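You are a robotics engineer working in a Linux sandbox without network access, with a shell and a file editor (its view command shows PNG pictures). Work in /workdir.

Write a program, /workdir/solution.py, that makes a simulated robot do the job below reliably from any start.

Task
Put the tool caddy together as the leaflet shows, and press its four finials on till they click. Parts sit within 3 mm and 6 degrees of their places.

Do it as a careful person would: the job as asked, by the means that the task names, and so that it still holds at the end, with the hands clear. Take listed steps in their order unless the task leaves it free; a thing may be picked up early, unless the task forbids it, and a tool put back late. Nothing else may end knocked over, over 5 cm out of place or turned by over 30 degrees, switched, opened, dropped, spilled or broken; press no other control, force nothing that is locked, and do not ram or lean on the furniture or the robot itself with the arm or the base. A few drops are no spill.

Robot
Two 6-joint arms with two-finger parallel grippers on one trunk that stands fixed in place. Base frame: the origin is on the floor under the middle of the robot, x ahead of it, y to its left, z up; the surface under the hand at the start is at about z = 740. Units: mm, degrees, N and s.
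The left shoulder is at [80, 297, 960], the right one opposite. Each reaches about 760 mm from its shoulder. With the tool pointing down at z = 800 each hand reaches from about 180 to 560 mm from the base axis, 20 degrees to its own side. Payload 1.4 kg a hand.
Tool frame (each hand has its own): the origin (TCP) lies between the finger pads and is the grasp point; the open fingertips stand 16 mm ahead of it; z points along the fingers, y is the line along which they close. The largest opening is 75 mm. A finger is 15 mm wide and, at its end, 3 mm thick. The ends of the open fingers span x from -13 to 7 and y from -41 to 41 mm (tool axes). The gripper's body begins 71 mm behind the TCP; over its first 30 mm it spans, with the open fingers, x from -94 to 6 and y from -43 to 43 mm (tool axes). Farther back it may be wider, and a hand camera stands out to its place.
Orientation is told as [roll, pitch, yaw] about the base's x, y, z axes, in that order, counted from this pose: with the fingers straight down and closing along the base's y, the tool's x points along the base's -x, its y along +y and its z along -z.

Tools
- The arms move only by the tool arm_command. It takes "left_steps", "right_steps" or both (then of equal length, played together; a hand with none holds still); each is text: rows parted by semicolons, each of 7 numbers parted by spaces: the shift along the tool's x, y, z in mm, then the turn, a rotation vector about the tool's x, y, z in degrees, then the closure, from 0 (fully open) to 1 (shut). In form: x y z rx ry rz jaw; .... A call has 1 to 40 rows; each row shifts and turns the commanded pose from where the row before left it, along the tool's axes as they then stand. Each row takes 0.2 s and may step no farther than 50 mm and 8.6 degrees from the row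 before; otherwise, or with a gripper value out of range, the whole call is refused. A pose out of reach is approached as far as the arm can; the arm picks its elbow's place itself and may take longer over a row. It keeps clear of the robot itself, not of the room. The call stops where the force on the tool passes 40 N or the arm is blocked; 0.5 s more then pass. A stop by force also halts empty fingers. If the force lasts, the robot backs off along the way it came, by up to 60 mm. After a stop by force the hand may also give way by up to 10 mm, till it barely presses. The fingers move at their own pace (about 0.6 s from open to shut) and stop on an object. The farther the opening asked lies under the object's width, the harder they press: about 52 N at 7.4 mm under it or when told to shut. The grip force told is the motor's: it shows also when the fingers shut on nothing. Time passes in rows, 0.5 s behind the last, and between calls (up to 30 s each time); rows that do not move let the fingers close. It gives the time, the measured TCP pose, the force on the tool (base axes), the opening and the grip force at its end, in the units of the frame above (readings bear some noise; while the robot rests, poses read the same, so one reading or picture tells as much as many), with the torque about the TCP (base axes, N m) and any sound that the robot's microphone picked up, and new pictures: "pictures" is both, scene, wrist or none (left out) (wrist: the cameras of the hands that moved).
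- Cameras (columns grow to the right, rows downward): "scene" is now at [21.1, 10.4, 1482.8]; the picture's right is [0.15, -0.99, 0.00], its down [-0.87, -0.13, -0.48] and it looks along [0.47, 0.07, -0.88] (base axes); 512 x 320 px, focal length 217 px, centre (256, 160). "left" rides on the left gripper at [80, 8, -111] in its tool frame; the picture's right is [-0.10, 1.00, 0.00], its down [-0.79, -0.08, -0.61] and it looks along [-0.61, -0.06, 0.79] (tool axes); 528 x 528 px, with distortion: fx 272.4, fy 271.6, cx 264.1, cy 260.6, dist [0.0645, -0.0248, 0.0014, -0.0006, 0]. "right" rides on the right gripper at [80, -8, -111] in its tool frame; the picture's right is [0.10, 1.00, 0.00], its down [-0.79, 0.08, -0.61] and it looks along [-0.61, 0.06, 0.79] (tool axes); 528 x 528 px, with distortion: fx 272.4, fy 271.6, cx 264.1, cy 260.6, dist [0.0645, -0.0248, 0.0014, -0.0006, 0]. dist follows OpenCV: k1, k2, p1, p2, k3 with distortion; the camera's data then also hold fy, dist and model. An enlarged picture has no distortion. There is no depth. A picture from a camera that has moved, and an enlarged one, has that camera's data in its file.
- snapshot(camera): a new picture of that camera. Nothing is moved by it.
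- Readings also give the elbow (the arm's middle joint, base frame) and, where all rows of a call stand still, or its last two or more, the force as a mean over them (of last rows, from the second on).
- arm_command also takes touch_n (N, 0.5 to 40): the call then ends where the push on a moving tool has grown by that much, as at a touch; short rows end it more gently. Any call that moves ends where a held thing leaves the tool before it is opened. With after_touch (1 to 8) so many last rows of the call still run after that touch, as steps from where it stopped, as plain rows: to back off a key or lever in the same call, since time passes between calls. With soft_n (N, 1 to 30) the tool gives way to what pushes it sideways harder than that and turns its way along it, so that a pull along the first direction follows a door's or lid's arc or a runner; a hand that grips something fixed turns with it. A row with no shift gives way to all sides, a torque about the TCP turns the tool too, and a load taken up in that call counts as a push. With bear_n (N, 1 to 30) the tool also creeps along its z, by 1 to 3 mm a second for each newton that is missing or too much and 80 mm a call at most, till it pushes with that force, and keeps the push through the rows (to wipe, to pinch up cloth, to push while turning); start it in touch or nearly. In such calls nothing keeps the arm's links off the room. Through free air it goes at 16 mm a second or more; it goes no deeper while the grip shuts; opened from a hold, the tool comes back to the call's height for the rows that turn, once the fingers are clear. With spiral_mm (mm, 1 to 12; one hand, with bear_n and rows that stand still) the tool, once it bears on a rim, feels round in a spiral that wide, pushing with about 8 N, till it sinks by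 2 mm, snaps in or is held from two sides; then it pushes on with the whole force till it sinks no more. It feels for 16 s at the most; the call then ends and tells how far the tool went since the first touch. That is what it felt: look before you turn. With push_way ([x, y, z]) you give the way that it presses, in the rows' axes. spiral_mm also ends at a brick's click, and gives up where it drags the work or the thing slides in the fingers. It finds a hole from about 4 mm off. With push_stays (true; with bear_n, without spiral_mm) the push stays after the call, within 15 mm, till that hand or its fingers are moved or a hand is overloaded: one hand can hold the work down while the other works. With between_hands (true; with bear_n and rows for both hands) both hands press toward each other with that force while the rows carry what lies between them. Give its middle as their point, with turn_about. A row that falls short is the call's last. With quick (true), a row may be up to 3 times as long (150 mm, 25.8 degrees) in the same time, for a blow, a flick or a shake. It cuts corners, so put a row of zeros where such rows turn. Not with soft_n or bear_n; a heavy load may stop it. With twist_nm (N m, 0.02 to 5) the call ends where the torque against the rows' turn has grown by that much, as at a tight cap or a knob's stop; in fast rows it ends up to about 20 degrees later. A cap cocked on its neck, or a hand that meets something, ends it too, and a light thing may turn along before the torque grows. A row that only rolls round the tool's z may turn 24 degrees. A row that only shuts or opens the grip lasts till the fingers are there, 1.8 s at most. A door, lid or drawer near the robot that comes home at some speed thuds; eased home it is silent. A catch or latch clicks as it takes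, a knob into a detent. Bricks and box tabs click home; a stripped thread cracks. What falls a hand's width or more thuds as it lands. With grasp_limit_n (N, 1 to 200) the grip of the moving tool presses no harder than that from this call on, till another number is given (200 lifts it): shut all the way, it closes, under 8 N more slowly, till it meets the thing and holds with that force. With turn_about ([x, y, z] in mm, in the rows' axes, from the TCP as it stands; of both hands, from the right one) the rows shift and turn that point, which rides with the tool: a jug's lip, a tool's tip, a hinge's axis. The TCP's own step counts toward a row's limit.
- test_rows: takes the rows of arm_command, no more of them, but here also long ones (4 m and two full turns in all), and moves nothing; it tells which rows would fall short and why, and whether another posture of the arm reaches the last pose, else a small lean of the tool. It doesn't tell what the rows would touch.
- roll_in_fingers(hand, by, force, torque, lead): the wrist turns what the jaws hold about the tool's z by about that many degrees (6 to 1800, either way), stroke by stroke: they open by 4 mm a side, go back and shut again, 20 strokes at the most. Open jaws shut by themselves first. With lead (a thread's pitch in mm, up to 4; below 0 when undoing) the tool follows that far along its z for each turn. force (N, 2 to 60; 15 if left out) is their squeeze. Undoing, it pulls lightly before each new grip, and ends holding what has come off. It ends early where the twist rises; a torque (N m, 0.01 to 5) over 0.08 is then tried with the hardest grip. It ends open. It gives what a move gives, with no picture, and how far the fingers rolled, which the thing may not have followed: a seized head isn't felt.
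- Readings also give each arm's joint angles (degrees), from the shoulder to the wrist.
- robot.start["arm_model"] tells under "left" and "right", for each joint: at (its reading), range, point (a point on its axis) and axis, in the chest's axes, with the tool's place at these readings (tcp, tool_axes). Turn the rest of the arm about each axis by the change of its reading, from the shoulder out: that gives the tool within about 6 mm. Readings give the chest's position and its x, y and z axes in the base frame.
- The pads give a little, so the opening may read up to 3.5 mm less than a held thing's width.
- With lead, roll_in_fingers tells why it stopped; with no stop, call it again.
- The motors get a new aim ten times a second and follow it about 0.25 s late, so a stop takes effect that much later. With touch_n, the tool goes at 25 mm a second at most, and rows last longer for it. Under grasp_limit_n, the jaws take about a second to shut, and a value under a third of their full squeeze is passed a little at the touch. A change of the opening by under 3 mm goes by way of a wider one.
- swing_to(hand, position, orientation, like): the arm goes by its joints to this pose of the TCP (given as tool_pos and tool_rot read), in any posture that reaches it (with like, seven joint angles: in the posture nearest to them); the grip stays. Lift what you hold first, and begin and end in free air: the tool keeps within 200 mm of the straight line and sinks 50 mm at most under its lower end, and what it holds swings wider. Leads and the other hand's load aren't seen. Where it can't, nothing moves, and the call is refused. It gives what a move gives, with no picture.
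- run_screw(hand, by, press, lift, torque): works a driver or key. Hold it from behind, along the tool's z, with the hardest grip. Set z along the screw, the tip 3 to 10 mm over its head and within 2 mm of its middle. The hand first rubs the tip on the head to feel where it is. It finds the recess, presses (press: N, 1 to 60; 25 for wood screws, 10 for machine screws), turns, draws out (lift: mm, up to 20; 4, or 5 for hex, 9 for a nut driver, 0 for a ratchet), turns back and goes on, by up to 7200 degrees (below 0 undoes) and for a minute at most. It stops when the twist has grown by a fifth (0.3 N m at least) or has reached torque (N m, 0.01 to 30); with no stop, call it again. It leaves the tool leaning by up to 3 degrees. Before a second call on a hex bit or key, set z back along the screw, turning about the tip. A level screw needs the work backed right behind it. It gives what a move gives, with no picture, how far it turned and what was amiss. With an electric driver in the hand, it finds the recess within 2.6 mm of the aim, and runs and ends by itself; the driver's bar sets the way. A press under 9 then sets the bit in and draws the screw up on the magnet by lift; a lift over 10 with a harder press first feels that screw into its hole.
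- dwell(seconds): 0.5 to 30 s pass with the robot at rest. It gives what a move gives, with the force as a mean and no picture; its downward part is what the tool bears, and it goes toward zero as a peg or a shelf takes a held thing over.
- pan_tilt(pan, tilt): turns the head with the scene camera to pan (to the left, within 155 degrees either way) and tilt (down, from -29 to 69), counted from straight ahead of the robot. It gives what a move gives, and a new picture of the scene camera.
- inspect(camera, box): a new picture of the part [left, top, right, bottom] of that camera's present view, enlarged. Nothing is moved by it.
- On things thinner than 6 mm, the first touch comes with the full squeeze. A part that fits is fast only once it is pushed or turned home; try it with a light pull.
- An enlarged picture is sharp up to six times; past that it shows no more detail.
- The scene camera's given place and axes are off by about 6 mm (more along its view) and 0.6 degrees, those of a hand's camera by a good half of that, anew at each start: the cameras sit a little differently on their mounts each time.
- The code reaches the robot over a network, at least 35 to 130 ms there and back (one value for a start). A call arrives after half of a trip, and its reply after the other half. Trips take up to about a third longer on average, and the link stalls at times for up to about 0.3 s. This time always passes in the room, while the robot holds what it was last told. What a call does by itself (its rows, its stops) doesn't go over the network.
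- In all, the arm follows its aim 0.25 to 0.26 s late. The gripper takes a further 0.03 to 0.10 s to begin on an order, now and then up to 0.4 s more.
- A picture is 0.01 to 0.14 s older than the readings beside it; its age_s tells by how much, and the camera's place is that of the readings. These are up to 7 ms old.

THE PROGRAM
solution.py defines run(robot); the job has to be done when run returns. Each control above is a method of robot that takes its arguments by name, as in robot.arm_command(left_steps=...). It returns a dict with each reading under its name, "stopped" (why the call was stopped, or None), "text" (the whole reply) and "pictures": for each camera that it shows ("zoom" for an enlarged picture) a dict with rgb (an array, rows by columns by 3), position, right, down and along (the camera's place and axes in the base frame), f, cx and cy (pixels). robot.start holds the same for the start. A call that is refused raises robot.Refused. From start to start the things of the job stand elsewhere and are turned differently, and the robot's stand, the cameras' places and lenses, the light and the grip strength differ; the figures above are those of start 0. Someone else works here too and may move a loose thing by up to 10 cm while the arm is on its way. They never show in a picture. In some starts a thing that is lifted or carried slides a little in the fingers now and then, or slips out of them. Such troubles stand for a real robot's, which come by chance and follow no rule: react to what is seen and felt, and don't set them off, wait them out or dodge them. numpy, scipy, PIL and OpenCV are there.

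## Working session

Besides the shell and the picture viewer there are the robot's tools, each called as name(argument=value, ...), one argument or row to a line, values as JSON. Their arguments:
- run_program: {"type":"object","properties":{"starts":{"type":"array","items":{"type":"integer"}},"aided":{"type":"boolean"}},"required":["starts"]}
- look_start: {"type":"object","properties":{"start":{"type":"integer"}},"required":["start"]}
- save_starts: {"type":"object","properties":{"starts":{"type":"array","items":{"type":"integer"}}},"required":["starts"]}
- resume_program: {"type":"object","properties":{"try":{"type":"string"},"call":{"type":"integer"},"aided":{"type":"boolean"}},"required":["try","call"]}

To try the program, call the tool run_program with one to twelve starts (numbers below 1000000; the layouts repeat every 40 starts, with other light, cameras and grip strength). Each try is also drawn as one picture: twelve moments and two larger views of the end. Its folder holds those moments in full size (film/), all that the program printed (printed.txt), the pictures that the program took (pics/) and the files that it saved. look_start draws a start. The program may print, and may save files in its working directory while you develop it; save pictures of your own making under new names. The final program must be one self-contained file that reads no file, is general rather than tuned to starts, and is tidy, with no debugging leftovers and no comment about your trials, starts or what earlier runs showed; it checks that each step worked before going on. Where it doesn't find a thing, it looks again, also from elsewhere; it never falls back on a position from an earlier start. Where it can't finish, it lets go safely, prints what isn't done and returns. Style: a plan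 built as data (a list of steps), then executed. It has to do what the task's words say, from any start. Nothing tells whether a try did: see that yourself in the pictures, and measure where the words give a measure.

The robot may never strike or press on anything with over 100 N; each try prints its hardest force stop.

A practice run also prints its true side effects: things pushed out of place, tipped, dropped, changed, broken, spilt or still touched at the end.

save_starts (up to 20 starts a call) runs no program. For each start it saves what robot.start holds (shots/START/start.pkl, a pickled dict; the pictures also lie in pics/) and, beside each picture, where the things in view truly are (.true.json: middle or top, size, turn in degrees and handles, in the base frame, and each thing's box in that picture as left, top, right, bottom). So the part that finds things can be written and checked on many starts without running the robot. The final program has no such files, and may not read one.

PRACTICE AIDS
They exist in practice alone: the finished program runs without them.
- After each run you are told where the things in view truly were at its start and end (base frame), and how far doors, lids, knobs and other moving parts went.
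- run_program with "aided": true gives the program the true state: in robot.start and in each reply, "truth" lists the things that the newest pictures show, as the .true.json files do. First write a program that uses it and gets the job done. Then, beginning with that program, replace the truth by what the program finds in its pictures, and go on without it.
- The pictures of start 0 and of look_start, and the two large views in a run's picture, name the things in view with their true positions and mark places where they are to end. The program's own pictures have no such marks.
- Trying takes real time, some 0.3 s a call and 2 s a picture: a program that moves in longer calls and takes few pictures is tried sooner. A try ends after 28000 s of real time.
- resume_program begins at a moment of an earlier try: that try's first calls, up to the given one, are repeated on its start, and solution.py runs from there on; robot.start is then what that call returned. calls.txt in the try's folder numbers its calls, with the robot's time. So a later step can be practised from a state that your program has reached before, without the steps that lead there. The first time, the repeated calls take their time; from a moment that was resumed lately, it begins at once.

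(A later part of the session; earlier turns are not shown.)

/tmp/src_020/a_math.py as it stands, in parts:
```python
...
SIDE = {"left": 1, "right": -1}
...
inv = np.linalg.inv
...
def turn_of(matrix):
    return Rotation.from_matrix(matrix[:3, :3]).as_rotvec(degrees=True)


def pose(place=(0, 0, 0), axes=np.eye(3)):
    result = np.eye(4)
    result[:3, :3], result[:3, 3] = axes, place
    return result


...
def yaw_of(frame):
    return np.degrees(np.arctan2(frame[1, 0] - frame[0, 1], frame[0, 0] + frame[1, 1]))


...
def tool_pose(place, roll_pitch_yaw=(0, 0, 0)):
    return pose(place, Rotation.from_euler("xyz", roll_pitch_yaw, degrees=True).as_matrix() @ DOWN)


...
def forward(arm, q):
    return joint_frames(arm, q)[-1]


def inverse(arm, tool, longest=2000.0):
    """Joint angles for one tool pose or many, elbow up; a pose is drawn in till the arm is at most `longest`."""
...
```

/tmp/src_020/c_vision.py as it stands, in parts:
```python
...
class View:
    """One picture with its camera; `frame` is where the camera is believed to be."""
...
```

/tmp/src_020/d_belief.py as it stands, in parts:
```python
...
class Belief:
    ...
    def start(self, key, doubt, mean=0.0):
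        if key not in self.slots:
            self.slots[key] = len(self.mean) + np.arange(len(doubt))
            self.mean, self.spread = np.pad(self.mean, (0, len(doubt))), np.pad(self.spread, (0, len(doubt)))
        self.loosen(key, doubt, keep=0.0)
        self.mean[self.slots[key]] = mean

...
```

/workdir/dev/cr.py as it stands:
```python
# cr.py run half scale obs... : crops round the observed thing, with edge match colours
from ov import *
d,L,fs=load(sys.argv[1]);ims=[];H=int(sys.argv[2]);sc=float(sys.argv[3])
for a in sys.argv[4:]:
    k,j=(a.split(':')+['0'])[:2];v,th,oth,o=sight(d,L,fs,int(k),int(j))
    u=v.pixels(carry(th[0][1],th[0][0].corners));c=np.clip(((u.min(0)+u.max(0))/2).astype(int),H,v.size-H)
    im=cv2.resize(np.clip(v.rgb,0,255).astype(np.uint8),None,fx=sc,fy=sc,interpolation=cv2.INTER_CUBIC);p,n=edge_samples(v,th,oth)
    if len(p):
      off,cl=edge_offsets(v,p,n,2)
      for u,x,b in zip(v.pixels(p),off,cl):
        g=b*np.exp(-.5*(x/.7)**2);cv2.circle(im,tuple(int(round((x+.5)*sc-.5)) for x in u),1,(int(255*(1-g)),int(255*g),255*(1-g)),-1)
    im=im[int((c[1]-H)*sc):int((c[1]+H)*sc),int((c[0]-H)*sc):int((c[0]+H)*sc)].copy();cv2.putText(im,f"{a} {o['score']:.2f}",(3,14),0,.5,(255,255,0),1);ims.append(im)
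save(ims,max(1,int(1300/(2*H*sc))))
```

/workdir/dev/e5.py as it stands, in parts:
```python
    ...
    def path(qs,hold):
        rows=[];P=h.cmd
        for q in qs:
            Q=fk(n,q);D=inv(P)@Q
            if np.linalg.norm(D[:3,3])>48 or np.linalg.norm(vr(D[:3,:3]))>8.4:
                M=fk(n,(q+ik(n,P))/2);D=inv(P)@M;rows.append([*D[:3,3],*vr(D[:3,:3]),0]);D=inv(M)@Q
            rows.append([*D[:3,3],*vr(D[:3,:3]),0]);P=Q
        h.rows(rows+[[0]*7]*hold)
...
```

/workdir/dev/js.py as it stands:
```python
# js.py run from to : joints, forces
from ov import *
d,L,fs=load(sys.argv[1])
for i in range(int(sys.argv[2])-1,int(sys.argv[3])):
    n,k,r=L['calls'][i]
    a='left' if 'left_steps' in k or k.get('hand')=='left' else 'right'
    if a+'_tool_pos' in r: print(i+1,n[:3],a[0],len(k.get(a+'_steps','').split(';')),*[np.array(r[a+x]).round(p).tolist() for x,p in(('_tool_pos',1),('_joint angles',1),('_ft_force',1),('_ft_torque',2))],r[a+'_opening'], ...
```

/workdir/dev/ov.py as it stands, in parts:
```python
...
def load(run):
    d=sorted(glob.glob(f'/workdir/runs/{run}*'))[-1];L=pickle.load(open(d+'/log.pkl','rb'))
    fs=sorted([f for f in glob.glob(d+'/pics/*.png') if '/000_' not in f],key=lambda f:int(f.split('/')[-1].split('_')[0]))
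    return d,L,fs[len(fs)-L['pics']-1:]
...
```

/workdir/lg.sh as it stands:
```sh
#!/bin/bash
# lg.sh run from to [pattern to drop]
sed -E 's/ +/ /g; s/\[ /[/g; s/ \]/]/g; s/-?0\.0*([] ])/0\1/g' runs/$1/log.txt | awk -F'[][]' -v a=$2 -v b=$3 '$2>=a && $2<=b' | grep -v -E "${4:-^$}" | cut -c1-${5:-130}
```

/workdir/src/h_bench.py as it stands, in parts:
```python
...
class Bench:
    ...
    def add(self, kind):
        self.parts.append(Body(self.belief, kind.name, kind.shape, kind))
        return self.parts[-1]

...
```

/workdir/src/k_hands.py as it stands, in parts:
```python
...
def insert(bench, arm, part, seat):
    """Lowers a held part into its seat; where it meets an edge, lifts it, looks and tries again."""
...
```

```bash
cd /workdir; cat > /tmp/q5.py <<'E'
import sys; sys.path.insert(0,'/workdir/dev')
from ov import *
def reading(f):
    p=json.load(open(f[:-4]+'.json'));axes=np.array([p["right"],p["down"],p["along"]]).T
    return pose(p['position'],Rotation.from_matrix(axes).as_matrix())
d,L,fs=load(sys.argv[1]);a,b=map(int,sys.argv[2:4]);arm=sys.argv[4]
st=pickle.load(open(d+'/log.pkl','rb'))
seat=None
for k,o in enumerate(L['obs']):
    if a<=o['n']<=b and o['cam']==arm and o['things'][0][0]=='base':
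        read=reading(fs[o['ids'][0]])
        r=[c[2] for c in L['calls'][:o['n']] if arm+'_tool_pos' in c[2]][-1]
        T0=tool_pose(r[arm+'_tool_pos'],r[arm+'_tool_rot'])
        seat=inv(T0)@read if seat is None else seat
        T=read@inv(seat);B=o['eyes'][0]@inv(seat);B0=o['eyes0'][0]@inv(seat)
        print(o['n'],'%.2f'%o['score'],'creep',(T-T0)[:3,3],'err before',inverse(arm,B0)-inverse(arm,T),'after',inverse(arm,B)-inverse(arm,T),'base',o['things'][0][1][:2,3],'%.2f'%yaw_of(o['things'][0][1]))
E
python /tmp/q5.py 024_start48 70 180 right;  ./lg.sh 024_start48 70 120 'File|\^|^ |push |haul' 140 | head -60
```

```text
71 0.89 creep [ 0. -0.  0.] err before [-0.61  1.18 -0.39  1.54 -0.07 -2.7 ] after [-0.51  0.71  0.25  1.58  0.2  -2.49] base [384.23  37.06] 83.74
77 0.78 creep [0.16 0.4  0.08] err before [ 0.18  0.67  0.24  1.29  0.42 -1.49] after [ 0.16  0.58  0.31  1.26  0.37 -1.51] base [382.83  42.36] 83.34
84 0.77 creep [ 0.05 -0.23  0.02] err before [ 0.09  0.62  0.35  1.24  0.31 -1.59] after [ 0.12  0.6   0.33  1.15  0.29 -1.6 ] base [383.06  42.14] 83.40
91 0.78 creep [ 0.23  0.18 -0.05] err before [ 0.09  0.59  0.41  1.13  0.26 -1.59] after [ 0.13  0.58  0.39  1.15  0.29 -1.59] base [383.19  41.94] 83.32
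96 0.75 creep [-0.02  0.12  0.07] err before [ 0.11  0.63  0.37  1.19  0.26 -1.66] after [ 0.33  0.81  0.49  0.93  0.21 -1.69] base [383.76  41.2 ] 83.37
103 0.78 creep [0.02 0.03 0.11] err before [ 0.32  0.67  0.46  1.05  0.25 -1.63] after [ 0.15  0.56  0.42  1.07  0.28 -1.62] base [383.29  41.97] 83.40
110 0.78 creep [-0.06  0.01  0.  ] err before [ 0.1   0.6   0.43  1.09  0.25 -1.63] after [ 0.07  0.55  0.4   1.08  0.27 -1.63] base [383.36  41.91] 83.39
117 0.77 creep [-0.   -0.04  0.02] err before [ 0.07  0.58  0.46  1.07  0.25 -1.63] after [ 0.07  0.56  0.43  1.06  0.27 -1.63] base [383.43  41.83] 83.37
122 0.75 creep [0.12 0.06 0.12] err before [ 0.06  0.57  0.46  1.07  0.24 -1.66] after [ 0.21  0.77  0.57  0.86  0.17 -1.66] base [383.88  40.99] 83.44
129 0.79 creep [0.3  0.06 0.08] err before [ 0.23  0.67  0.5   1.    0.22 -1.6 ] after [ 0.09  0.51  0.46  1.04  0.26 -1.62] base [383.53  41.8 ] 83.38
134 0.62 creep [-0.28 -0.06 -1.21] err before [ 0.11  0.7   0.5   1.03  0.24 -1.58] after [ 0.07  0.4   0.41  0.92  0.14 -1.61] base [383.84  42.18] 83.45
142 0.77 creep [ 0.17 -0.06  0.19] err before [ 0.06  0.34  0.6   0.92  0.21 -1.58] after [ 0.22  0.7   0.73  0.72  0.31 -1.56] base [383.72  41.25] 83.37
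147 0.78 creep [-0.11 -0.24 -0.15] err before [ 0.24  0.62  0.69  0.82  0.32 -1.57] after [ 0.13  0.45  0.59  0.93  0.34 -1.54] base [383.14  41.78] 83.36
152 0.77 creep [-0.03  0.17  0.26] err before [ 0.09  0.47  0.6   0.93  0.28 -1.57] after [ 0.07  0.47  0.61  0.96  0.31 -1.57] base [383.18  41.85] 83.31
157 0.78 creep [ 0.11 -0.08  0.07] err before [ 0.07  0.47  0.65  0.94  0.3  -1.6 ] after [ 0.07  0.68  0.74  0.81  0.36 -1.59] base [382.98  41.47] 83.43
164 0.78 creep [ 0.1  -0.04  0.25] err before [ 0.08  0.52  0.74  0.86  0.34 -1.57] after [ 0.09  0.39  0.69  0.91  0.3  -1.56] base [383.16  41.67] 83.34
169 0.78 creep [0.12 0.03 0.18] err before [ 0.09  0.41  0.69  0.89  0.27 -1.57] after [ 0.11  0.39  0.69  0.92  0.28 -1.57] base [383.13  41.66] 83.30
176 0.78 creep [ 0.25  0.23 -0.1 ] err before [ 0.1   0.42  0.73  0.89  0.26 -1.59] after [ 0.1   0.38  0.72  0.92  0.3  -1.59] base [383.11  41.7 ] 83.33
[71] obs18 r base s=0.89 [5.4 -2.8 -0.2] [0 -0.3 0.2] 0.6s
[72] obs19 l base s=0.85 [11.9 7.3 -5.6] [1.3 -0.8 -0.5] 0.5s
[73] obs20 l base s=0.66 [0.1 0.1 0] [0.1 0 -0.1] 0.3s
[73] obs21 r+l post s=0.85 [-0.2 0.2 0.5] [0.1 0 0.1] 0.6s
[73] feet 2 [-3.29 2.63 60.95] held [-0.15 0.06 0.5 0.08 0.1 0.03]
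[75] settled (0, 0) [0.42 -1.09 22.07]
[77] obs22 r base s=0.78 [0.1 0 -0.4] [0 0.1 -0.1] 0.7s
[78] obs23 l base s=0.68 [-0.1 -0.1 0] [0 0 0] 0.4s
[78] obs24 r+l post s=0.85 [0 0 -0.2] [0 0.2 -0.1] 0.7s
[78] feet 2 [2.34 -2.23 22.1] held [0.02 0.05 0.35 0.04 0.23 -0.06]
[80] settled (0, 0) [-0.22 -1.44 20.32]
[82] settled (0, 0) [0.6 -0.11 20.17]
[84] obs25 r base s=0.77 [-0.7 0.2 -0.3] [0.1 0.1 0] 0.7s
[85] obs26 l base s=0.68 [0 -0.2 0.1] [0 0 0] 0.5s
[85] obs27 r+l post s=0.87 [0 0 0] [0 0 0] 0.7s
[85] feet 2 [2.35 -1.08 20.28] held [0.02 0.06 0.36 0.04 0.26 -0.1]
[87] settled (0, 0) [2.02 0.39 22.09]
[89] settled (0, 0) [0.96 0.78 20.8]
[91] obs28 r base s=0.78 [-0.3 -0.1 -0.1] [0 0 -0.1] 0.6s
[92] obs29 l base s=0.68 [0.2 -0.1 0] [0 0 0.1] 0.3s
[92] obs30 r+l post s=0.86 [0 0 0] [0 0 0] 0.4s
[92] feet 2 [2.87 -0.32 20.9] held [0.01 0.04 0.39 0.06 0.24 -0.13]
[93] lower 4.0 [-0.64 -0.53 13.61] 9.1
[93] MISS post
[96] obs31 r base s=0.75 [-2. -2.3 1.7] [-0.1 0 -0.3] 0.7s
[97] obs32 l base s=0.70 [0.6 0.4 -0.2] [0 0 0] 0.3s
[97] obs33 r+l post s=0.87 [-0.1 0 0.1] [0 0 0] 0.5s
[97] feet 2 [0.49 1.33 22.01] held [-0.18 0.04 0.56 0.07 0.2 -0.16]
[99] settled (0, 0) [-1.34 0.19 20.16]
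[101] settled (0, 0) [-0.4 0.22 22.42]
[103] obs34 r base s=0.78 [0.8 2. -1.] [0.1 0.1 0.2] 0.6s
[104] obs35 l base s=0.68 [0 -0.2 0] [0 0 0] 0.3s
[104] obs36 r+l post s=0.85 [0 0 -0.1] [0 0 0] 0.4s
[104] feet 2 [-0.01 -2.28 23.34] held [-0.12 0.04 0.48 0.09 0.21 -0.16]
[106] settled (0, 0) [-2.56 0.27 19.72]
[108] settled (0, 0) [1.14 -1.39 22.17]
[110] obs37 r base s=0.78 [-0.1 0.7 -0.5] [0.1 0 0] 0.5s
[111] obs38 l base s=0.69 [0 -0.1 0] [0 0 0] 0.4s
[111] obs39 r+l post s=0.85 [0 0 0] [0 0 0] 0.5s
[111] feet 2 [2.54 -2.68 22.45] held [-0.11 0.05 0.48 0.11 0.21 -0.16]
[113] settled (0, 0) [-0.14 1.45 19.55]
[115] settled (0, 0) [0.88 0.4 22.54]
[117] obs40 r base s=0.77 [-0.3 0.3 -0.3] [0.1 0 0] 0.9s
[118] obs41 l base s=0.69 [0.2 0 0] [0 0 0] 0.4s
[118] obs42 r+l post s=0.87 [0 0 0] [0 0 0] 0.7s
[118] feet 2 [2.4 -0.67 22.66] held [-0.11 0.05 0.48 0.12 0.21 -0.18]
[119] lower 4.0 [-0.55 -1.01 13.77] 8.9
[119] MISS post
```

```bash
cd /workdir; cat > /tmp/q6.py <<'E'
import sys; sys.path.insert(0,'/workdir/dev')
from ov import *
def reading(f):
    p=json.load(open(f[:-4]+'.json'));axes=np.array([p["right"],p["down"],p["along"]]).T
    return pose(p['position'],Rotation.from_matrix(axes).as_matrix())
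for run in sys.argv[1:]:
  d,L,fs=load(run)
  for arm in SIDE:
    S=[[],[]]
    for k,o in enumerate(L['obs']):
        if o['cam']==arm and o['things'][0][0]=='base' and len(o['ids'])==2:
            r=[c[2] for c in L['calls'][:o['n']] if arm+'_tool_pos' in c[2]][-1]
            T0=tool_pose(r[arm+'_tool_pos'],r[arm+'_tool_rot'])
            for j in (0,1):
                seat=inv(T0)@reading(fs[o['ids'][j]]);S[j].append(np.r_[seat[:3,3],turn_of(seat)])
    if S[0]: print(run,arm,len(S[0]),np.median(S[0],0),np.std(S[0],0),np.median(S[1],0)-np.median(S[0],0))
  print(sorted(glob.glob(d+'/pics/000*')))
E
python /tmp/q6.py 024_start48 024_start43 024_start50; cat runs/024_start48/pics/000_right.json; head -5 runs/024_start48/calls.txt | cut -c1-300
```

```text
024_start48 left 24 [  80.81    7.18 -110.67  -28.48  -31.37   91.76] [0.6  0.18 0.29 0.06 0.03 0.04] [ 0.    0.02  0.01  0.    0.   -0.  ]
024_start48 right 61 [  79.58   -7.26 -109.82  -30.57  -27.71   81.07] [0.66 0.6  0.31 0.04 0.05 0.03] [ 0.04  0.03  0.01  0.   -0.   -0.  ]
['/workdir/runs/024_start48/pics/000_left.json', '/workdir/runs/024_start48/pics/000_left.png', '/workdir/runs/024_start48/pics/000_right.json', '/workdir/runs/024_start48/pics/000_right.png', '/workdir/runs/024_start48/pics/000_scene.json', '/workdir/runs/024_start48/pics/000_scene.png']
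024_start43 left 15 [  79.95    8.1  -110.66  -28.5   -31.32   91.82] [0.17 0.6  0.14 0.07 0.09 0.03] [-0.01  0.    0.   -0.    0.    0.  ]
024_start43 right 17 [  81.48   -7.75 -110.86  -30.65  -27.83   81.06] [0.41 0.59 0.2  0.08 0.03 0.04] [0.  0.  0.1 0.  0.  0. ]
['/workdir/runs/024_start43/pics/000_left.json', '/workdir/runs/024_start43/pics/000_left.png', '/workdir/runs/024_start43/pics/000_right.json', '/workdir/runs/024_start43/pics/000_right.png', '/workdir/runs/024_start43/pics/000_scene.json', '/workdir/runs/024_start43/pics/000_scene.png']
024_start50 left 24 [  80.69    8.26 -110.81  -28.52  -31.35   91.71] [0.48 0.2  0.22 0.04 0.07 0.04] [ 0.   -0.02 -0.01  0.    0.    0.  ]
024_start50 right 68 [  81.01   -7.04 -110.61  -30.55  -27.61   81.08] [0.26 0.46 0.23 0.04 0.05 0.04] [ 0.01  0.    0.   -0.    0.01  0.  ]
['/workdir/runs/024_start50/pics/000_left.json', '/workdir/runs/024_start50/pics/000_left.png', '/workdir/runs/024_start50/pics/000_right.json', '/workdir/runs/024_start50/pics/000_right.png', '/workdir/runs/024_start50/pics/000_scene.json', '/workdir/runs/024_start50/pics/000_scene.png']
{"position": [229.9, -126.4, 1090.0], "right": [-0.1124, 0.9936, 0.0142], "down": [0.787, 0.0802, 0.6117], "along": [0.6066, 0.0799, -0.7909], "f": 272.4, "cx": 264.1, "cy": 260.6, "fy": 271.6, "dist": [0.0645, -0.0248, 0.0014, -0.0006, 0], "model": "radial", "age_s": 0.099}1 4.7 s arm_command
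2 8.1 s arm_command
3 9.1 s pan_tilt
4 9.2 s inspect
5 9.3 s inspect
```

```bash
cd /workdir; cat > /tmp/q7.py <<'E'
import sys; sys.path.insert(0,'/workdir/dev')
from ov import *
for s in range(12):
    st=pickle.load(open(f'shots/{s}/start.pkl','rb'))
    out=[]
    for arm in SIDE:
        seat=inv(tool_pose(st[arm+'_tool_pos'],st[arm+'_tool_rot']))@View(st['pictures'][arm]).frame
        out+=[seat[:3,3],turn_of(seat)]
    print(s,*out)
E
python /tmp/q7.py; cat > /tmp/q8.py <<'E'
import sys; sys.path.insert(0,'/workdir/dev')
from ov import *
d,L,fs=load('024_start48')
for i in range(73,93):
    n,k,r=L['calls'][i]
    print(i+1,n,r.get('t'),r.get('right_tool_pos'),r.get('right_tool_rot'),r.get('right_joint angles'),[x for x in r if x not in('text',)] if i in(75,76) else '')
print(L['calls'][75][2]['text'][:1500])
E
python /tmp/q8.py
```

```text
0 [  80.14    7.19 -111.01] [-28.45 -31.37  91.72] [  81.73   -7.97 -110.06] [-30.59 -27.73  81.07]
1 [  79.53    7.09 -110.79] [-28.36 -31.36  91.71] [  81.62   -8.45 -110.09] [-30.52 -27.64  81.05]
2 [  80.26    8.51 -111.05] [-28.29 -31.49  91.84] [  79.28   -8.35 -110.64] [-30.52 -27.78  81.13]
3 [  81.01    8.74 -110.84] [-28.49 -31.4   91.74] [  79.17   -7.24 -110.25] [-30.65 -27.68  81.12]
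4 [  79.95    8.63 -110.81] [-28.52 -31.4   91.7 ] [  79.86   -9.06 -110.16] [-30.54 -27.77  81.  ]
5 [  81.14    8.14 -111.07] [-28.53 -31.3   91.8 ] [  79.54   -6.78 -110.36] [-30.69 -27.69  81.09]
6 [  79.77    7.3  -110.79] [-28.55 -31.43  91.78] [  81.57   -8.45 -110.14] [-30.61 -27.78  81.05]
7 [  80.87    7.5  -110.76] [-28.41 -31.37  91.87] [  80.49   -7.08 -110.59] [-30.48 -27.66  81.19]
8 [  79.85    8.14 -110.63] [-28.44 -31.38  91.7 ] [  80.35   -8.86 -110.6 ] [-30.53 -27.65  81.  ]
9 [  79.48    8.03 -110.7 ] [-28.42 -31.41  91.74] [  80.49   -9.23 -109.96] [-30.65 -27.78  81.14]
10 [  80.11    8.44 -110.7 ] [-28.41 -31.41  91.66] [  80.13   -9.09 -110.3 ] [-30.52 -27.68  81.07]
11 [  81.03    7.11 -110.83] [-28.54 -31.37  91.7 ] [  81.27   -6.45 -110.6 ] [-30.67 -27.69  81.08]
74 arm_command 154.5 [438.0, -40.2, 851.0] [-0.8, -17.1, 82.2] [34.0, 40.9, 0.0, 77.6, 49.3, 77.8, -46.8] 
75 arm_command 156.7 [437.6, -37.0, 842.0] [-0.8, -17.0, 82.0] [34.5, 41.9, 0.0, 78.1, 47.8, 78.1, -46.1] 
76 snapshot None None None None ['stopped', 'taken']
77 inspect None None None None ['stopped', '2.66 times; it has an f, cx and cy of its own']
78 inspect None None None None 
79 arm_command 160.1 [440.6, -37.9, 850.7] [-0.8, -17.2, 82.0] [34.1, 41.7, 0.0, 76.4, 49.6, 77.9, -46.5] 
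80 arm_command 162.2 [437.6, -37.3, 840.4] [-1.0, -16.8, 82.1] [34.5, 41.9, 0.0, 78.4, 47.5, 78.4, -46.2] 
81 arm_command 163.6 [438.7, -38.8, 847.8] [-0.5, -17.1, 81.8] [34.1, 41.6, 0.0, 77.1, 49.2, 77.8, -46.3] 
82 arm_command 165.8 [436.5, -36.1, 840.3] [-0.9, -16.7, 81.8] [34.7, 42.0, 0.0, 78.2, 47.6, 78.5, -45.8] 
83 snapshot None None None None 
84 inspect None None None None 
85 inspect None None None None 
86 arm_command 169.3 [436.7, -38.5, 846.0] [-0.2, -16.7, 81.8] [34.3, 41.8, 0.0, 77.2, 49.4, 78.0, -46.2] 
87 arm_command 171.5 [436.2, -35.3, 842.2] [-0.8, -16.8, 82.1] [34.7, 41.9, 0.0, 77.9, 48.0, 78.2, -46.0] 
88 arm_command 172.7 [437.1, -38.4, 851.0] [-0.7, -16.9, 82.1] [34.3, 41.1, 0.0, 77.2, 49.5, 78.1, -46.4] 
89 arm_command 174.9 [435.9, -36.3, 841.0] [-0.8, -16.9, 82.3] [34.7, 41.8, 0.0, 78.5, 47.6, 78.2, -46.2] 
90 snapshot None None None None 
91 inspect None None None None 
92 inspect None None None None 
93 arm_command 178.9 [437.2, -38.2, 833.6] [-0.7, -16.8, 81.7] [34.4, 42.4, 0.0, 79.1, 46.4, 78.2, -46.0] 
taken
```

```bash
cd /workdir; cat > /tmp/q9.py <<'E'
import sys; sys.path.insert(0,'/workdir/dev')
from ov import *
def reading(f):
    p=json.load(open(f[:-4]+'.json'));axes=np.array([p["right"],p["down"],p["along"]]).T
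    return pose(p['position'],Rotation.from_matrix(axes).as_matrix())
for run in sys.argv[1:]:
  d,L,fs=load(run)
  for arm in SIDE:
    A=[];b=[];E=[];seen=set()
    for k,o in enumerate(L['obs']):
        if o['cam']==arm and isinstance(o['ids'][0],int) and o['ids'][0] not in seen:
            seen.add(o['ids'][0])
            r=[c[2] for c in L['calls'][:o['n']] if arm+'_tool_pos' in c[2]][-1]
            T0=tool_pose(r[arm+'_tool_pos'],r[arm+'_tool_rot']);C=reading(fs[o['ids'][0]])
            A.append(np.c_[T0[:3,:3],np.eye(3)]);b.append((C-T0)[:3,3])
            q=np.delete(r[arm+'_joint angles'],2);E.append((T0-forward(arm,q))[:3,3])
    A=np.concatenate(A);b=np.concatenate(b);w=np.ones(len(b))
    for _ in range(5):
        x=np.linalg.lstsq(A*w[:,None],b*w,rcond=None)[0];res=b-A@x;w=1/np.sqrt(1+(res/.2)**2)
    print(run,arm,len(b)//3,'seat',x[:3],'base bias',x[3:],'res',np.percentile(np.abs(res),(50,75,90,97)),'tool-FK',np.mean(E,0),np.std(E,0))
E
python /tmp/q9.py 024_start{48,43,50,47,49,59,45}
```

```text
024_start48 left 150 seat [  80.42    7.9  -110.84] base bias [-0.65 -0.65 -0.11] res [0.11 0.2  0.29 0.38] tool-FK [ 0.02  0.01 -0.03] [0.24 0.24 0.24]
024_start48 right 138 seat [  80.41   -7.93 -110.82] base bias [-0.61  1.36 -0.6 ] res [0.12 0.19 0.28 0.41] tool-FK [-0.07  0.04 -0.04] [0.24 0.23 0.27]
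024_start43 left 87 seat [  80.34    7.85 -110.98] base bias [ 0.58 -0.36 -0.2 ] res [0.09 0.18 0.26 0.42] tool-FK [-0.01 -0.04 -0.02] [0.22 0.2  0.24]
024_start43 right 79 seat [  80.31   -7.87 -111.  ] base bias [-0.92 -0.66 -0.69] res [0.09 0.16 0.21 0.3 ] tool-FK [ 0.07 -0.05  0.05] [0.19 0.24 0.25]
024_start50 left 141 seat [  80.42    7.85 -110.76] base bias [0.58 0.2  0.  ] res [0.12 0.21 0.3  0.39] tool-FK [-0.06  0.03 -0.01] [0.22 0.2  0.23]
024_start50 right 139 seat [  80.42   -7.83 -110.88] base bias [-0.02 -0.95 -0.41] res [0.12 0.2  0.27 0.41] tool-FK [ 0.01  0.02 -0.04] [0.23 0.21 0.22]
024_start47 left 130 seat [  80.45    7.89 -110.91] base bias [-0.83  0.05 -0.17] res [0.12 0.18 0.29 0.37] tool-FK [-0.02 -0.01  0.02] [0.22 0.18 0.2 ]
024_start47 right 122 seat [  80.48   -7.83 -110.74] base bias [ 0.57  1.3  -0.46] res [0.1  0.18 0.26 0.33] tool-FK [ 0.05 -0.04  0.03] [0.18 0.19 0.24]
024_start49 left 65 seat [  80.41    7.84 -110.92] base bias [-0.31 -0.52 -0.17] res [0.11 0.18 0.25 0.37] tool-FK [ 0.06 -0.04  0.05] [0.23 0.22 0.21]
024_start49 right 30 seat [  80.33   -8.05 -110.85] base bias [-0.73  0.75 -0.46] res [0.09 0.17 0.24 0.7 ] tool-FK [-0.02  0.07 -0.02] [0.19 0.22 0.21]
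024_start59 left 103 seat [  80.33    7.85 -110.92] base bias [ 0.79  0.32 -0.17] res [0.11 0.19 0.27 0.37] tool-FK [ 0.01 -0.02 -0.05] [0.2  0.17 0.24]
024_start59 right 100 seat [  80.35   -7.85 -110.87] base bias [-0.01 -1.46 -0.63] res [0.09 0.18 0.25 0.34] tool-FK [-0.05 -0.06 -0.03] [0.2  0.2  0.23]
024_start45 left 85 seat [  80.4     7.84 -110.94] base bias [-0.67  0.31 -0.22] res [0.11 0.22 0.3  0.39] tool-FK [-0.   -0.   -0.01] [0.21 0.24 0.24]
024_start45 right 75 seat [  80.42   -7.88 -110.79] base bias [ 0.76  0.79 -0.33] res [0.12 0.19 0.27 0.32] tool-FK [-0.03 -0.03 -0.1 ] [0.18 0.2  0.18]
```

```bash
cd /workdir; grep -E "JOB|TROUBLE|MISS|STOPPED|SLIDE|slid " runs/024_start59/log.txt | sed -E 's/ +/ /g' | cut -c1-130 | tail -32; ./lg.sh 024_start59 570 660 'File|\^|^ |push ' 140 | tail -75
```

```text
[119] JOB post 12.19 right [ 386.97 -124.44 760. ] [-0. -1. 60.] lean 15.0 [ 83. -53. 0.]
[146] MISS post
[168] MISS post
[195] SLIDE base [281.79 75.33] -> [311.79 75.33] 0.0 right base 10.84
[219] slid [0.88 0.35 0. ] -0.14
[219] JOB post 11.95 right [ 424.86 -294.4 760. ] [ 1. -0. 60.] lean 15.0 [-83. -53. 0.]
[252] MISS post
[276] MISS post
[306] JOB post 10.18 right [ 397.85 -181.87 760. ] [ 0. 1. 60.] lean 30.0 [-83. 53. 0.]
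[349] SLIDE panel rack [297.46 329.66] -> [351.18 363.03] 10.0 left short panel 8.35
[371] slid [ 3.29 -1.75 0. ] -1.67
[371] JOB divider 12.01 left [272.87 328.19 746. ] [14. 0. 44.] lean 12.0 [-28. 0. -7.]
[406] JOB divider 9.62 left [230.91 318.22 746. ] [14. 0. 44.] lean 0.0 [28. 0. -7.]
[440] JOB long panel 11.82 left [387.49 381.08 746. ] [-10. 0. 52.] lean 0.0 [ 0. -53. 0.]
[480] JOB long panel 3.47 left [427.53 396.1 746. ] [-10. 0. 64.] lean 12.0 [ 0. 53. 0.]
[523] JOB short panel 12.27 left [350.68 364.18 745.99] [ 0. 0. 52.] lean 12.0 [83. 0. 0.]
[547] MISS short panel
[570] MISS short panel
[603] JOB short panel 12.08 left [311.13 348.91 746. ] [ 0. 0. 52.] lean 12.0 [-83. 0. 0.]
[629] MISS short panel
[659] JOB handle board 11.29 left [468.06 410.96 746. ] [-8. 0. 70.] lean 24.0 [0. 0. 0.]
[670] TROUBLE the panel rack is not where it was
[682] JOB handle board -14.4 left [471.61 407.35 744.26] [-8. 0. 70.] lean 12.0 [0. 0. 0.]
[682] TROUBLE a handle board or its seat is out of reach
[688] JOB handle board -14.4 left [471.61 407.34 744.26] [-8. 0. 70.] lean 12.0 [0. 0. 0.]
[688] TROUBLE a handle board or its seat is out of reach
[694] JOB handle board -14.4 left [471.61 407.34 744.26] [-8. 0. 70.] lean 12.0 [0. 0. 0.]
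[694] TROUBLE a handle board or its seat is out of reach
[700] JOB handle board -14.4 left [471.61 407.34 744.26] [-8. 0. 70.] lean 12.0 [0. 0. 0.]
[700] TROUBLE a handle board or its seat is out of reach
[700] SLIDE panel rack [353.95 365.39] -> [289.4 332.17] -6.27 left panel rack 12.25
[703] TROUBLE the panel rack is not where it was
[603] obs391 r base s=0.75 [0.4 -0.3 -0.1] [0 0 0.1] 0.8s
[603] obs392 l+r short panel s=0.62 [-1. -0.2 -0.1] [0.5 0.1 -0.1] 0.4s
[603] slack [-0.97 -0.16 -0.13 0.51 0.11 -0.14]
[603] JOB short panel 12.08 left [311.13 348.91 746.] [0 0 52.] lean 12.0 [-83. 0 0]
[605] obs393 l panel rack s=0.70 [-1.9 0.4 0.2] [0 0.1 0.1] 0.7s
[605] obs394 l short panel s=0.67 [-0.1 -0.2 0] [0.3 0 -0.1] 0.2s
[608] obs395 l panel rack s=0.80 [0 -0.7 -0.6] [-0.1 0.1 -0.1] 0.6s
[608] obs396 l short panel s=0.74 [0 -0.2 0] [-0.1 0 0] 0.2s
[608] pre-grasp [2.56 0.91 0.5]
[609] down [-1.05 -1.69 2.12] [0.12 0.01 -0.26]
[611] opening 5.0
[615] obs397 l base s=0.70 [0.6 3.3 1.7] [0.2 -0.2 -0.2] 1.1s
[616] obs398 r base s=0.80 [0.1 -0.4 -0.2] [0 0 0.3] 0.7s
[617] obs399 r base s=0.77 [-0.2 0.1 0] [0 0 0.1] 0.7s
[617] obs400 l+r short panel s=0.77 [0.9 0.3 1.] [0.1 0 0.5] 0.6s
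[617] obs401 l+r short panel s=0.78 [1. 0.3 1.] [0.2 0 0.5] 0.9s
[617] obs402 l+r post s=0.91 [0 -0.1 0] [0 0 -0.1] 0.5s
[617] obs403 l+r post s=0.85 [0 0.1 0] [0 0 0.2] 0.6s
[617] feet 2 [-0.19 -0.3 127.36 -0.19 0.35 127.63] held [0.93 0.17 1.02 0.14 -0.01 0.43]
[619] settled (0, 0) [1.23 -2.44 88.78 1.23 -2.41 88.89]
[621] settled (0, 0) [0.96 0.01 87.08 0.96 0.59 87.11]
[623] obs404 l base s=0.63 [1.1 0.3 0.4] [0 -0.2 0] 1.3s
[624] obs405 r base s=0.78 [0.1 0 0] [0 0 0] 0.7s
[624] obs406 l+r short panel s=0.74 [0 0 -0.4] [0 0.1 0] 0.6s
[624] obs407 l+r short panel s=0.75 [0 0.1 -0.5] [0 0.2 0.2] 1.5s
[624] obs408 l+r post s=0.89 [0.1 0 0] [0 0 0] 0.5s
[624] obs409 l+r post s=0.76 [0 0 -0.1] [0 0 0] 0.7s
[624] feet 2 [0.8 0.17 86.45 0.8 0.75 86.29] held [1.02 0.19 0.61 0.14 0.14 0.47]
[625] lower 71.0 [0.06 -1.41 71.96 0.06 -1.33 71.95] 2.3
[626] lower 59.0 [1.21 -1.3 69.07 1.2 -1.88 69.87] 11.6
[628] obs410 l base s=0.62 [0.6 0.1 -0.3] [0 0 -0.1] 1.4s
[629] obs411 r base s=0.73 [0.1 0.1 -0.2] [0 0 0] 0.8s
[629] obs412 l+r short panel s=0.71 [0.3 0 -0.1] [0 -0.1 0] 0.6s
[629] obs413 l+r short panel s=0.72 [0.5 -0.3 -0.2] [-0.1 -0.5 -0.2] 1.5s
[629] obs414 l+r post s=0.85 [0 0 0] [-0.1 -0.1 0] 0.6s
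[629] obs415 l+r post s=0.74 [0 0 0] [0 0 -0.2] 0.7s
[629] feet 2 [1.51 -1.21 69.19 1.5 -1.57 70.32] held [1.19 0.18 0.5 0.11 0.01 0.5]
[629] MISS short panel
[632] obs416 l base s=0.61 [0.8 0.9 1.4] [0.1 -0.2 0] 1.6s
[633] obs417 r base s=0.77 [-0.1 -0.2 0] [0 0 0.1] 0.6s
[633] obs418 l+r short panel s=0.75 [-0.2 0 0.1] [0 0.1 0] 0.3s
[633] obs419 l+r short panel s=0.75 [-0.2 -0.1 0.1] [0 0.1 0] 0.9s
[633] obs420 l+r post s=0.86 [0 0 0] [0 0 0.1] 0.4s
[633] obs421 l+r post s=0.77 [-0.1 0 0] [0 0 -0.1] 0.6s
[633] feet 2 [1.19 -0.38 91.78 1.18 -1.22 92.91] held [1.09 0.19 0.56 0.11 0.1 0.52]
[635] settled (0, 0) [-0.63 -2.03 89.23 -0.63 -2.4 89.21]
[637] settled (0, 0) [0.43 1.19 86.66 0.43 0.88 86.68]
[639] obs422 l base s=0.62 [0.4 0.5 -0.1] [0.1 -0.1 0.1] 1.8s
[640] obs423 r base s=0.77 [0.2 0 0] [0 0 0] 0.9s
[640] obs424 l+r short panel s=0.74 [0 0 -0.2] [0 0 0] 0.5s
[640] obs425 l+r short panel s=0.77 [0.2 0.3 -0.3] [0 -0.3 0.2] 1.5s
[640] obs426 l+r post s=0.88 [0 0 0] [0 0 0.1] 0.6s
[640] obs427 l+r post s=0.76 [0 0 0] [0 0 -0.1] 0.7s
[640] feet 2 [0.5 1.18 86.43 0.5 0.75 86.44] held [1.1 0.22 0.39 0.12 0.08 0.54]
[641] lower 71.0 [-1.05 -0.89 71.72 -1.05 -1.12 71.27] 3.2
[642] lower 59.0 [0.52 -0.06 59.64 0.52 0.03 60.23] 3.0
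[644] obs428 l base s=0.63 [0.6 0.1 0.4] [0 -0.2 0] 1.5s
[645] obs429 r base s=0.76 [0.3 0.1 0] [0 0 0] 0.7s
[645] obs430 l+r short panel s=0.68 [0 0 0] [0 0 0] 0.3s
[645] obs431 l+r short panel s=0.73 [0.2 -0.3 -0.1] [-0.2 -0.3 -0.2] 0.9s
[645] obs432 l+r post s=0.88 [0 0 0] [0 0 0] 0.3s
[645] obs433 l+r post s=0.74 [0 0 0] [0 0 0.1] 0.5s
[645] feet 2 [0.79 0.05 58.93 0.78 -0.29 59.92] held [1. 0.11 0.25 -0.07 -0.24 0.36]
[646] lower 47.0 [0.01 -0.97 47.35 0.01 -0.3 47.51] 2.6
[647] lower 35.0 [1.2 0.09 36.1 1.2 0.38 36.43] 1.3
[648] lower 23.0 [-1.27 -0.71 23.28 -1.27 -1.12 23.3] 2.1
[649] lower 11.0 [1.4 -0.05 11.69 1.4 -0.08 12.03] 2.7
[650] lower -7.0 [-1.48 -0.64 -0.14 -1.48 -0.81 -0.25] 10.9
[651] pushed [-1.17 0.17 -0.29 -1.17 0.05 -0.24] 4.9
[652] eased [-0.56 -0.02 0.51 -0.56 -0.01 0.73]
[658] obs434 l base s=0.65 [0.5 0.9 1.] [0.2 -0.2 0.1] 0.6s
[659] obs435 r base s=0.76 [0.6 -0.1 0.1] [0 0 0] 0.6s
[659] obs436 l+r short panel s=0.75 [0.6 0.1 -0.1] [-0.1 -0.4 -1.] 0.2s
[659] slack [0.62 0.07 -0.1 -0.11 -0.44 -0.99]
[659] JOB handle board 11.29 left [468.06 410.96 746.] [-8. 0 70] lean 24.0 [0 0 0]
```

View /workdir/runs/024_start59/film.png

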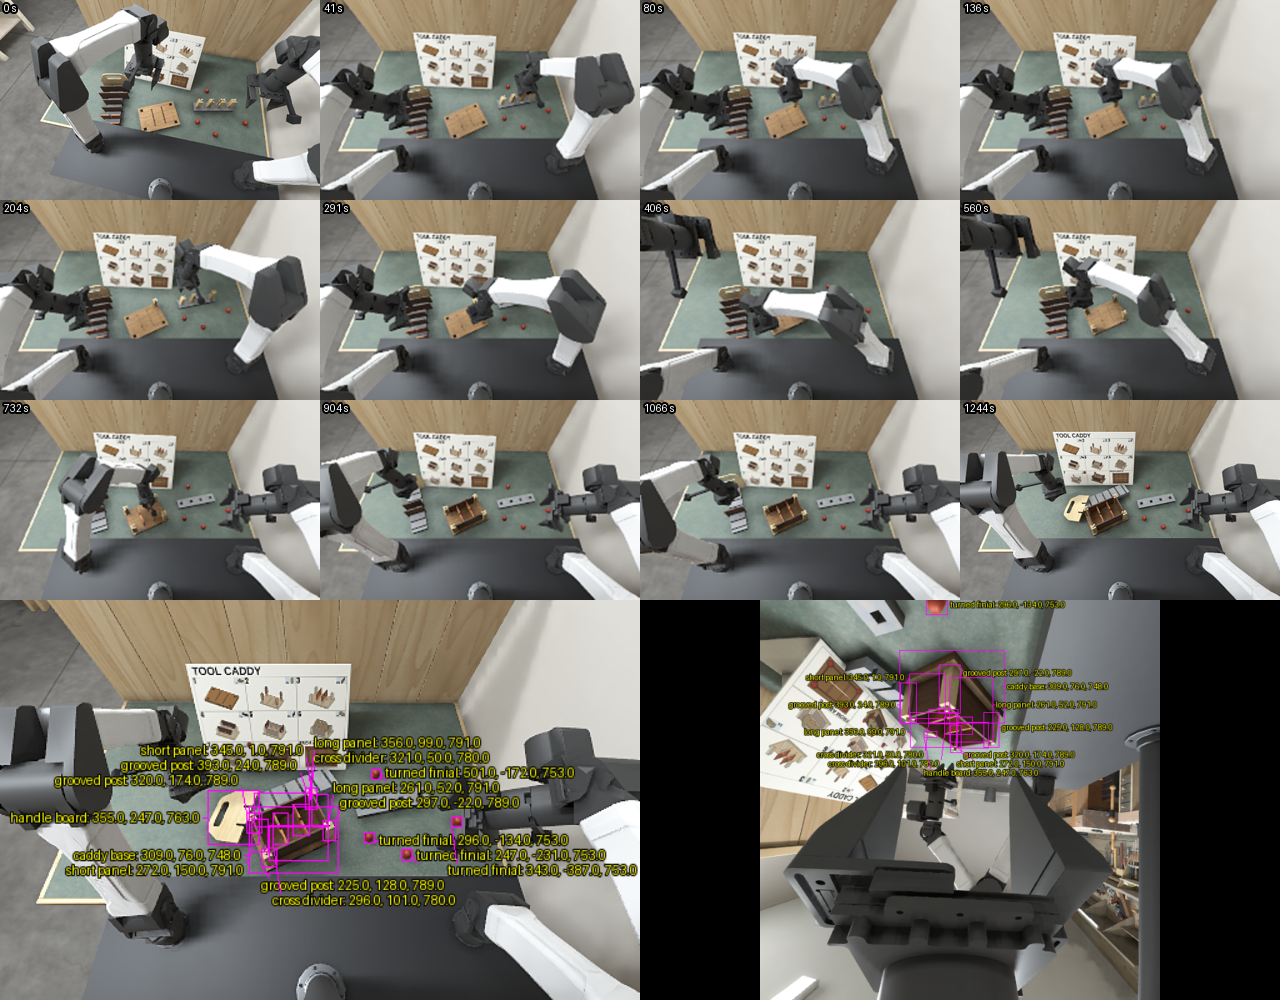

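```bash
cd /workdir; ./lg.sh 024_start59 659 690 'File|\^|^ |push ' 140 | head -40; python dev/js.py 024_start59 660 678; grep -E "^\[(6[6-7][0-9])\]" runs/024_start59/log.txt | grep -o "obs[0-9]*" | tr '\n' ' '
```

```text
[659] obs435 r base s=0.76 [0.6 -0.1 0.1] [0 0 0] 0.6s
[659] obs436 l+r short panel s=0.75 [0.6 0.1 -0.1] [-0.1 -0.4 -1.] 0.2s
[659] slack [0.62 0.07 -0.1 -0.11 -0.44 -0.99]
[659] JOB handle board 11.29 left [468.06 410.96 746.] [-8. 0 70] lean 24.0 [0 0 0]
[662] obs437 l panel rack s=0.59 [1. -0.8 0.4] [-0.6 0 -0.5] 0.5s
[662] obs438 l handle board s=0.50 [-0.7 1.1 0.5] [-1.1 0 0.8] 0.5s
[662] obs439 l handle board s=0.75 [2.9 -1.4 -2.3] [-6.2 -0.1 0.5] 0.6s
[665] obs440 l panel rack s=0.78 [-0.1 -2.7 -1.5] [-0.6 0.2 0.2] 0.4s
[665] obs441 l handle board s=0.69 [-0.1 0.1 0.3] [0.1 0 -0.1] 0.2s
[665] pre-grasp [0.36 0.93 -2.5]
[666] down [-10.8 24.49 -23.55] [-6.27 -0.01 3.05]
[670] obs442 l panel rack s=0.12 [0 0 0] [0 0 0] 0.6s
[670] obs443 l panel rack s=0.16 [0 0 0] [0 0 0] 0.5s
[670] obs444 l panel rack s=0.08 [0 0 0] [0 0 0] 0.2s
[670] obs445 l panel rack s=0.15 [0 0 0] [0 0 0] 0.4s
[670] TROUBLE the panel rack is not where it was
[681] obs446 h base s=0.75 [0.8 -0.8 0] [0.1 0 1.1] 0.8s
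[682] obs447 h post rack s=0.78 [-0.5 0.4 -0.1] [0 0 -0.2] 0.3s
[682] base [307.13 81.42 756.] -62.85
[682] panel rack [353.95 365.39 760] -69.12
[682] post rack [405.28 -201.95 760] -76.2
[682] finial [342.56 -378.44 740] 0.0
[682] finial [497.67 -168.04 740] 0.0
[682] finial [295.69 -130.56 740] 0.0
[682] finial [247.92 -226.11 740] 0.0
[682] JOB handle board -14.4 left [471.61 407.35 744.26] [-8. 0 70] lean 12.0 [0 0 0]
[682] TROUBLE a handle board or its seat is out of reach
[687] obs448 h base s=0.76 [0.8 -0.8 0] [0 0 1.2] 0.6s
[688] obs449 h post rack s=0.78 [-0.5 0.4 -0.1] [0 0 -0.2] 0.3s
[688] base [307.16 81.44 756.] -62.85
[688] panel rack [353.95 365.39 760] -69.13
[688] post rack [405.25 -201.95 760] -76.2
[688] finial [342.56 -378.44 740] 0.0
[688] finial [497.67 -168.04 740] 0.0
[688] finial [295.69 -130.56 740] 0.0
[688] finial [247.92 -226.11 740] 0.0
[688] JOB handle board -14.4 left [471.61 407.34 744.26] [-8. 0 70] lean 12.0 [0 0 0]
[688] TROUBLE a handle board or its seat is out of reach
660 arm l 40 [474.3, 415.5, 944.0] [-19.5, 32.6, 0.0, 70.2, 73.1, 65.4, -86.2] [-8.3, -3.7, -2.9] [0.09, -0.02, 0.03] 16.9 
661 arm l 2 [474.2, 415.3, 944.1] [-19.5, 32.6, 0.0, 70.2, 73.1, 65.4, -86.2] [-7.0, -3.2, -3.9] [0.1, 0.01, 0.02] 16.9 
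663 arm l 6 [484.6, 414.7, 908.1] [-19.3, 42.8, 0.0, 61.7, 78.0, 64.4, -86.7] [-7.2, -1.4, -1.2] [0.1, 0.02, 0.09] 16.9 
664 arm l 8 [484.2, 413.6, 893.5] [-19.0, 43.4, 0.0, 63.8, 75.7, 64.9, -86.7] [-0.7, 0.0, 1.8] [-0.06, 0.05, -0.03] 16.9 
666 arm l 16 [510.9, 422.6, 838.9] [-18.9, 45.4, 0.0, 73.0, 57.7, 65.1, -86.9] [-0.1, -0.1, 11.2] [0.02, -0.17, -0.07] 16.9 
667 arm l 12 [493.0, 417.2, 883.7] [-18.8, 44.7, 0.0, 63.7, 73.2, 65.6, -86.8] [0.0, 1.4, -5.7] [0.26, -0.39, 0.05] 16.9 
668 arm l 4 [493.0, 419.2, 893.1] [-19.2, 44.6, 0.0, 61.8, 75.4, 65.2, -87.9] [0.2, -0.9, -5.1] [0.26, -0.41, 0.05] 16.9 
669 arm l 8 [491.6, 416.5, 882.4] [-18.8, 44.7, 0.0, 64.0, 73.4, 65.5, -87.8] [0.6, 1.8, -0.2] [0.07, -0.37, -0.06] 16.9 
671 arm l 3 [493.9, 417.5, 881.9] [-18.9, 44.7, 0.0, 64.1, 72.8, 65.5, -87.9] [-5.8, -2.3, -3.6] [0.06, -0.24, 0.05] 16.9 
672 arm l 9 [500.0, 419.9, 901.3] [-18.7, 44.5, 0.0, 60.0, 75.6, 66.0, -87.8] [-2.8, 0.1, -5.4] [0.09, -0.41, 0.02] 16.9 
673 arm l 5 [506.2, 423.2, 926.1] [-18.7, 45.0, 0.0, 53.4, 80.2, 66.5, -87.8] [-9.4, -3.4, -5.3] [0.13, -0.45, -0.02] 16.9 
674 swi l 1 [510.5, 425.5, 926.7] [-18.7, 45.1, 0.0, 53.3, 79.2, 66.5, -87.9] [0.4, -0.2, -1.6] [0.0, -0.31, 0.04] 16.9 
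675 arm l 26 [341.6, 305.6, 1150.5] [0.0, -20.3, 0.0, 90.2, 63.8, 91.4, -1.6] [2.1, 2.4, 1.8] [0.41, 0.16, -0.13] 75.0 
676 arm r 21 [356.8, -301.6, 1155.7] [-0.3, -19.2, 0.0, 89.9, 60.4, 89.9, -0.6] [-2.6, -1.0, -3.7] [0.04, 0.07, 0.08] 75.1 
obs437 obs438 obs439 obs440 obs441 obs442 obs443 obs444 obs445 
```

```bash
cd /workdir; python dev/cr.py 024_start59 264 1.2 437 439 441 442
```

```text
(no output)
```

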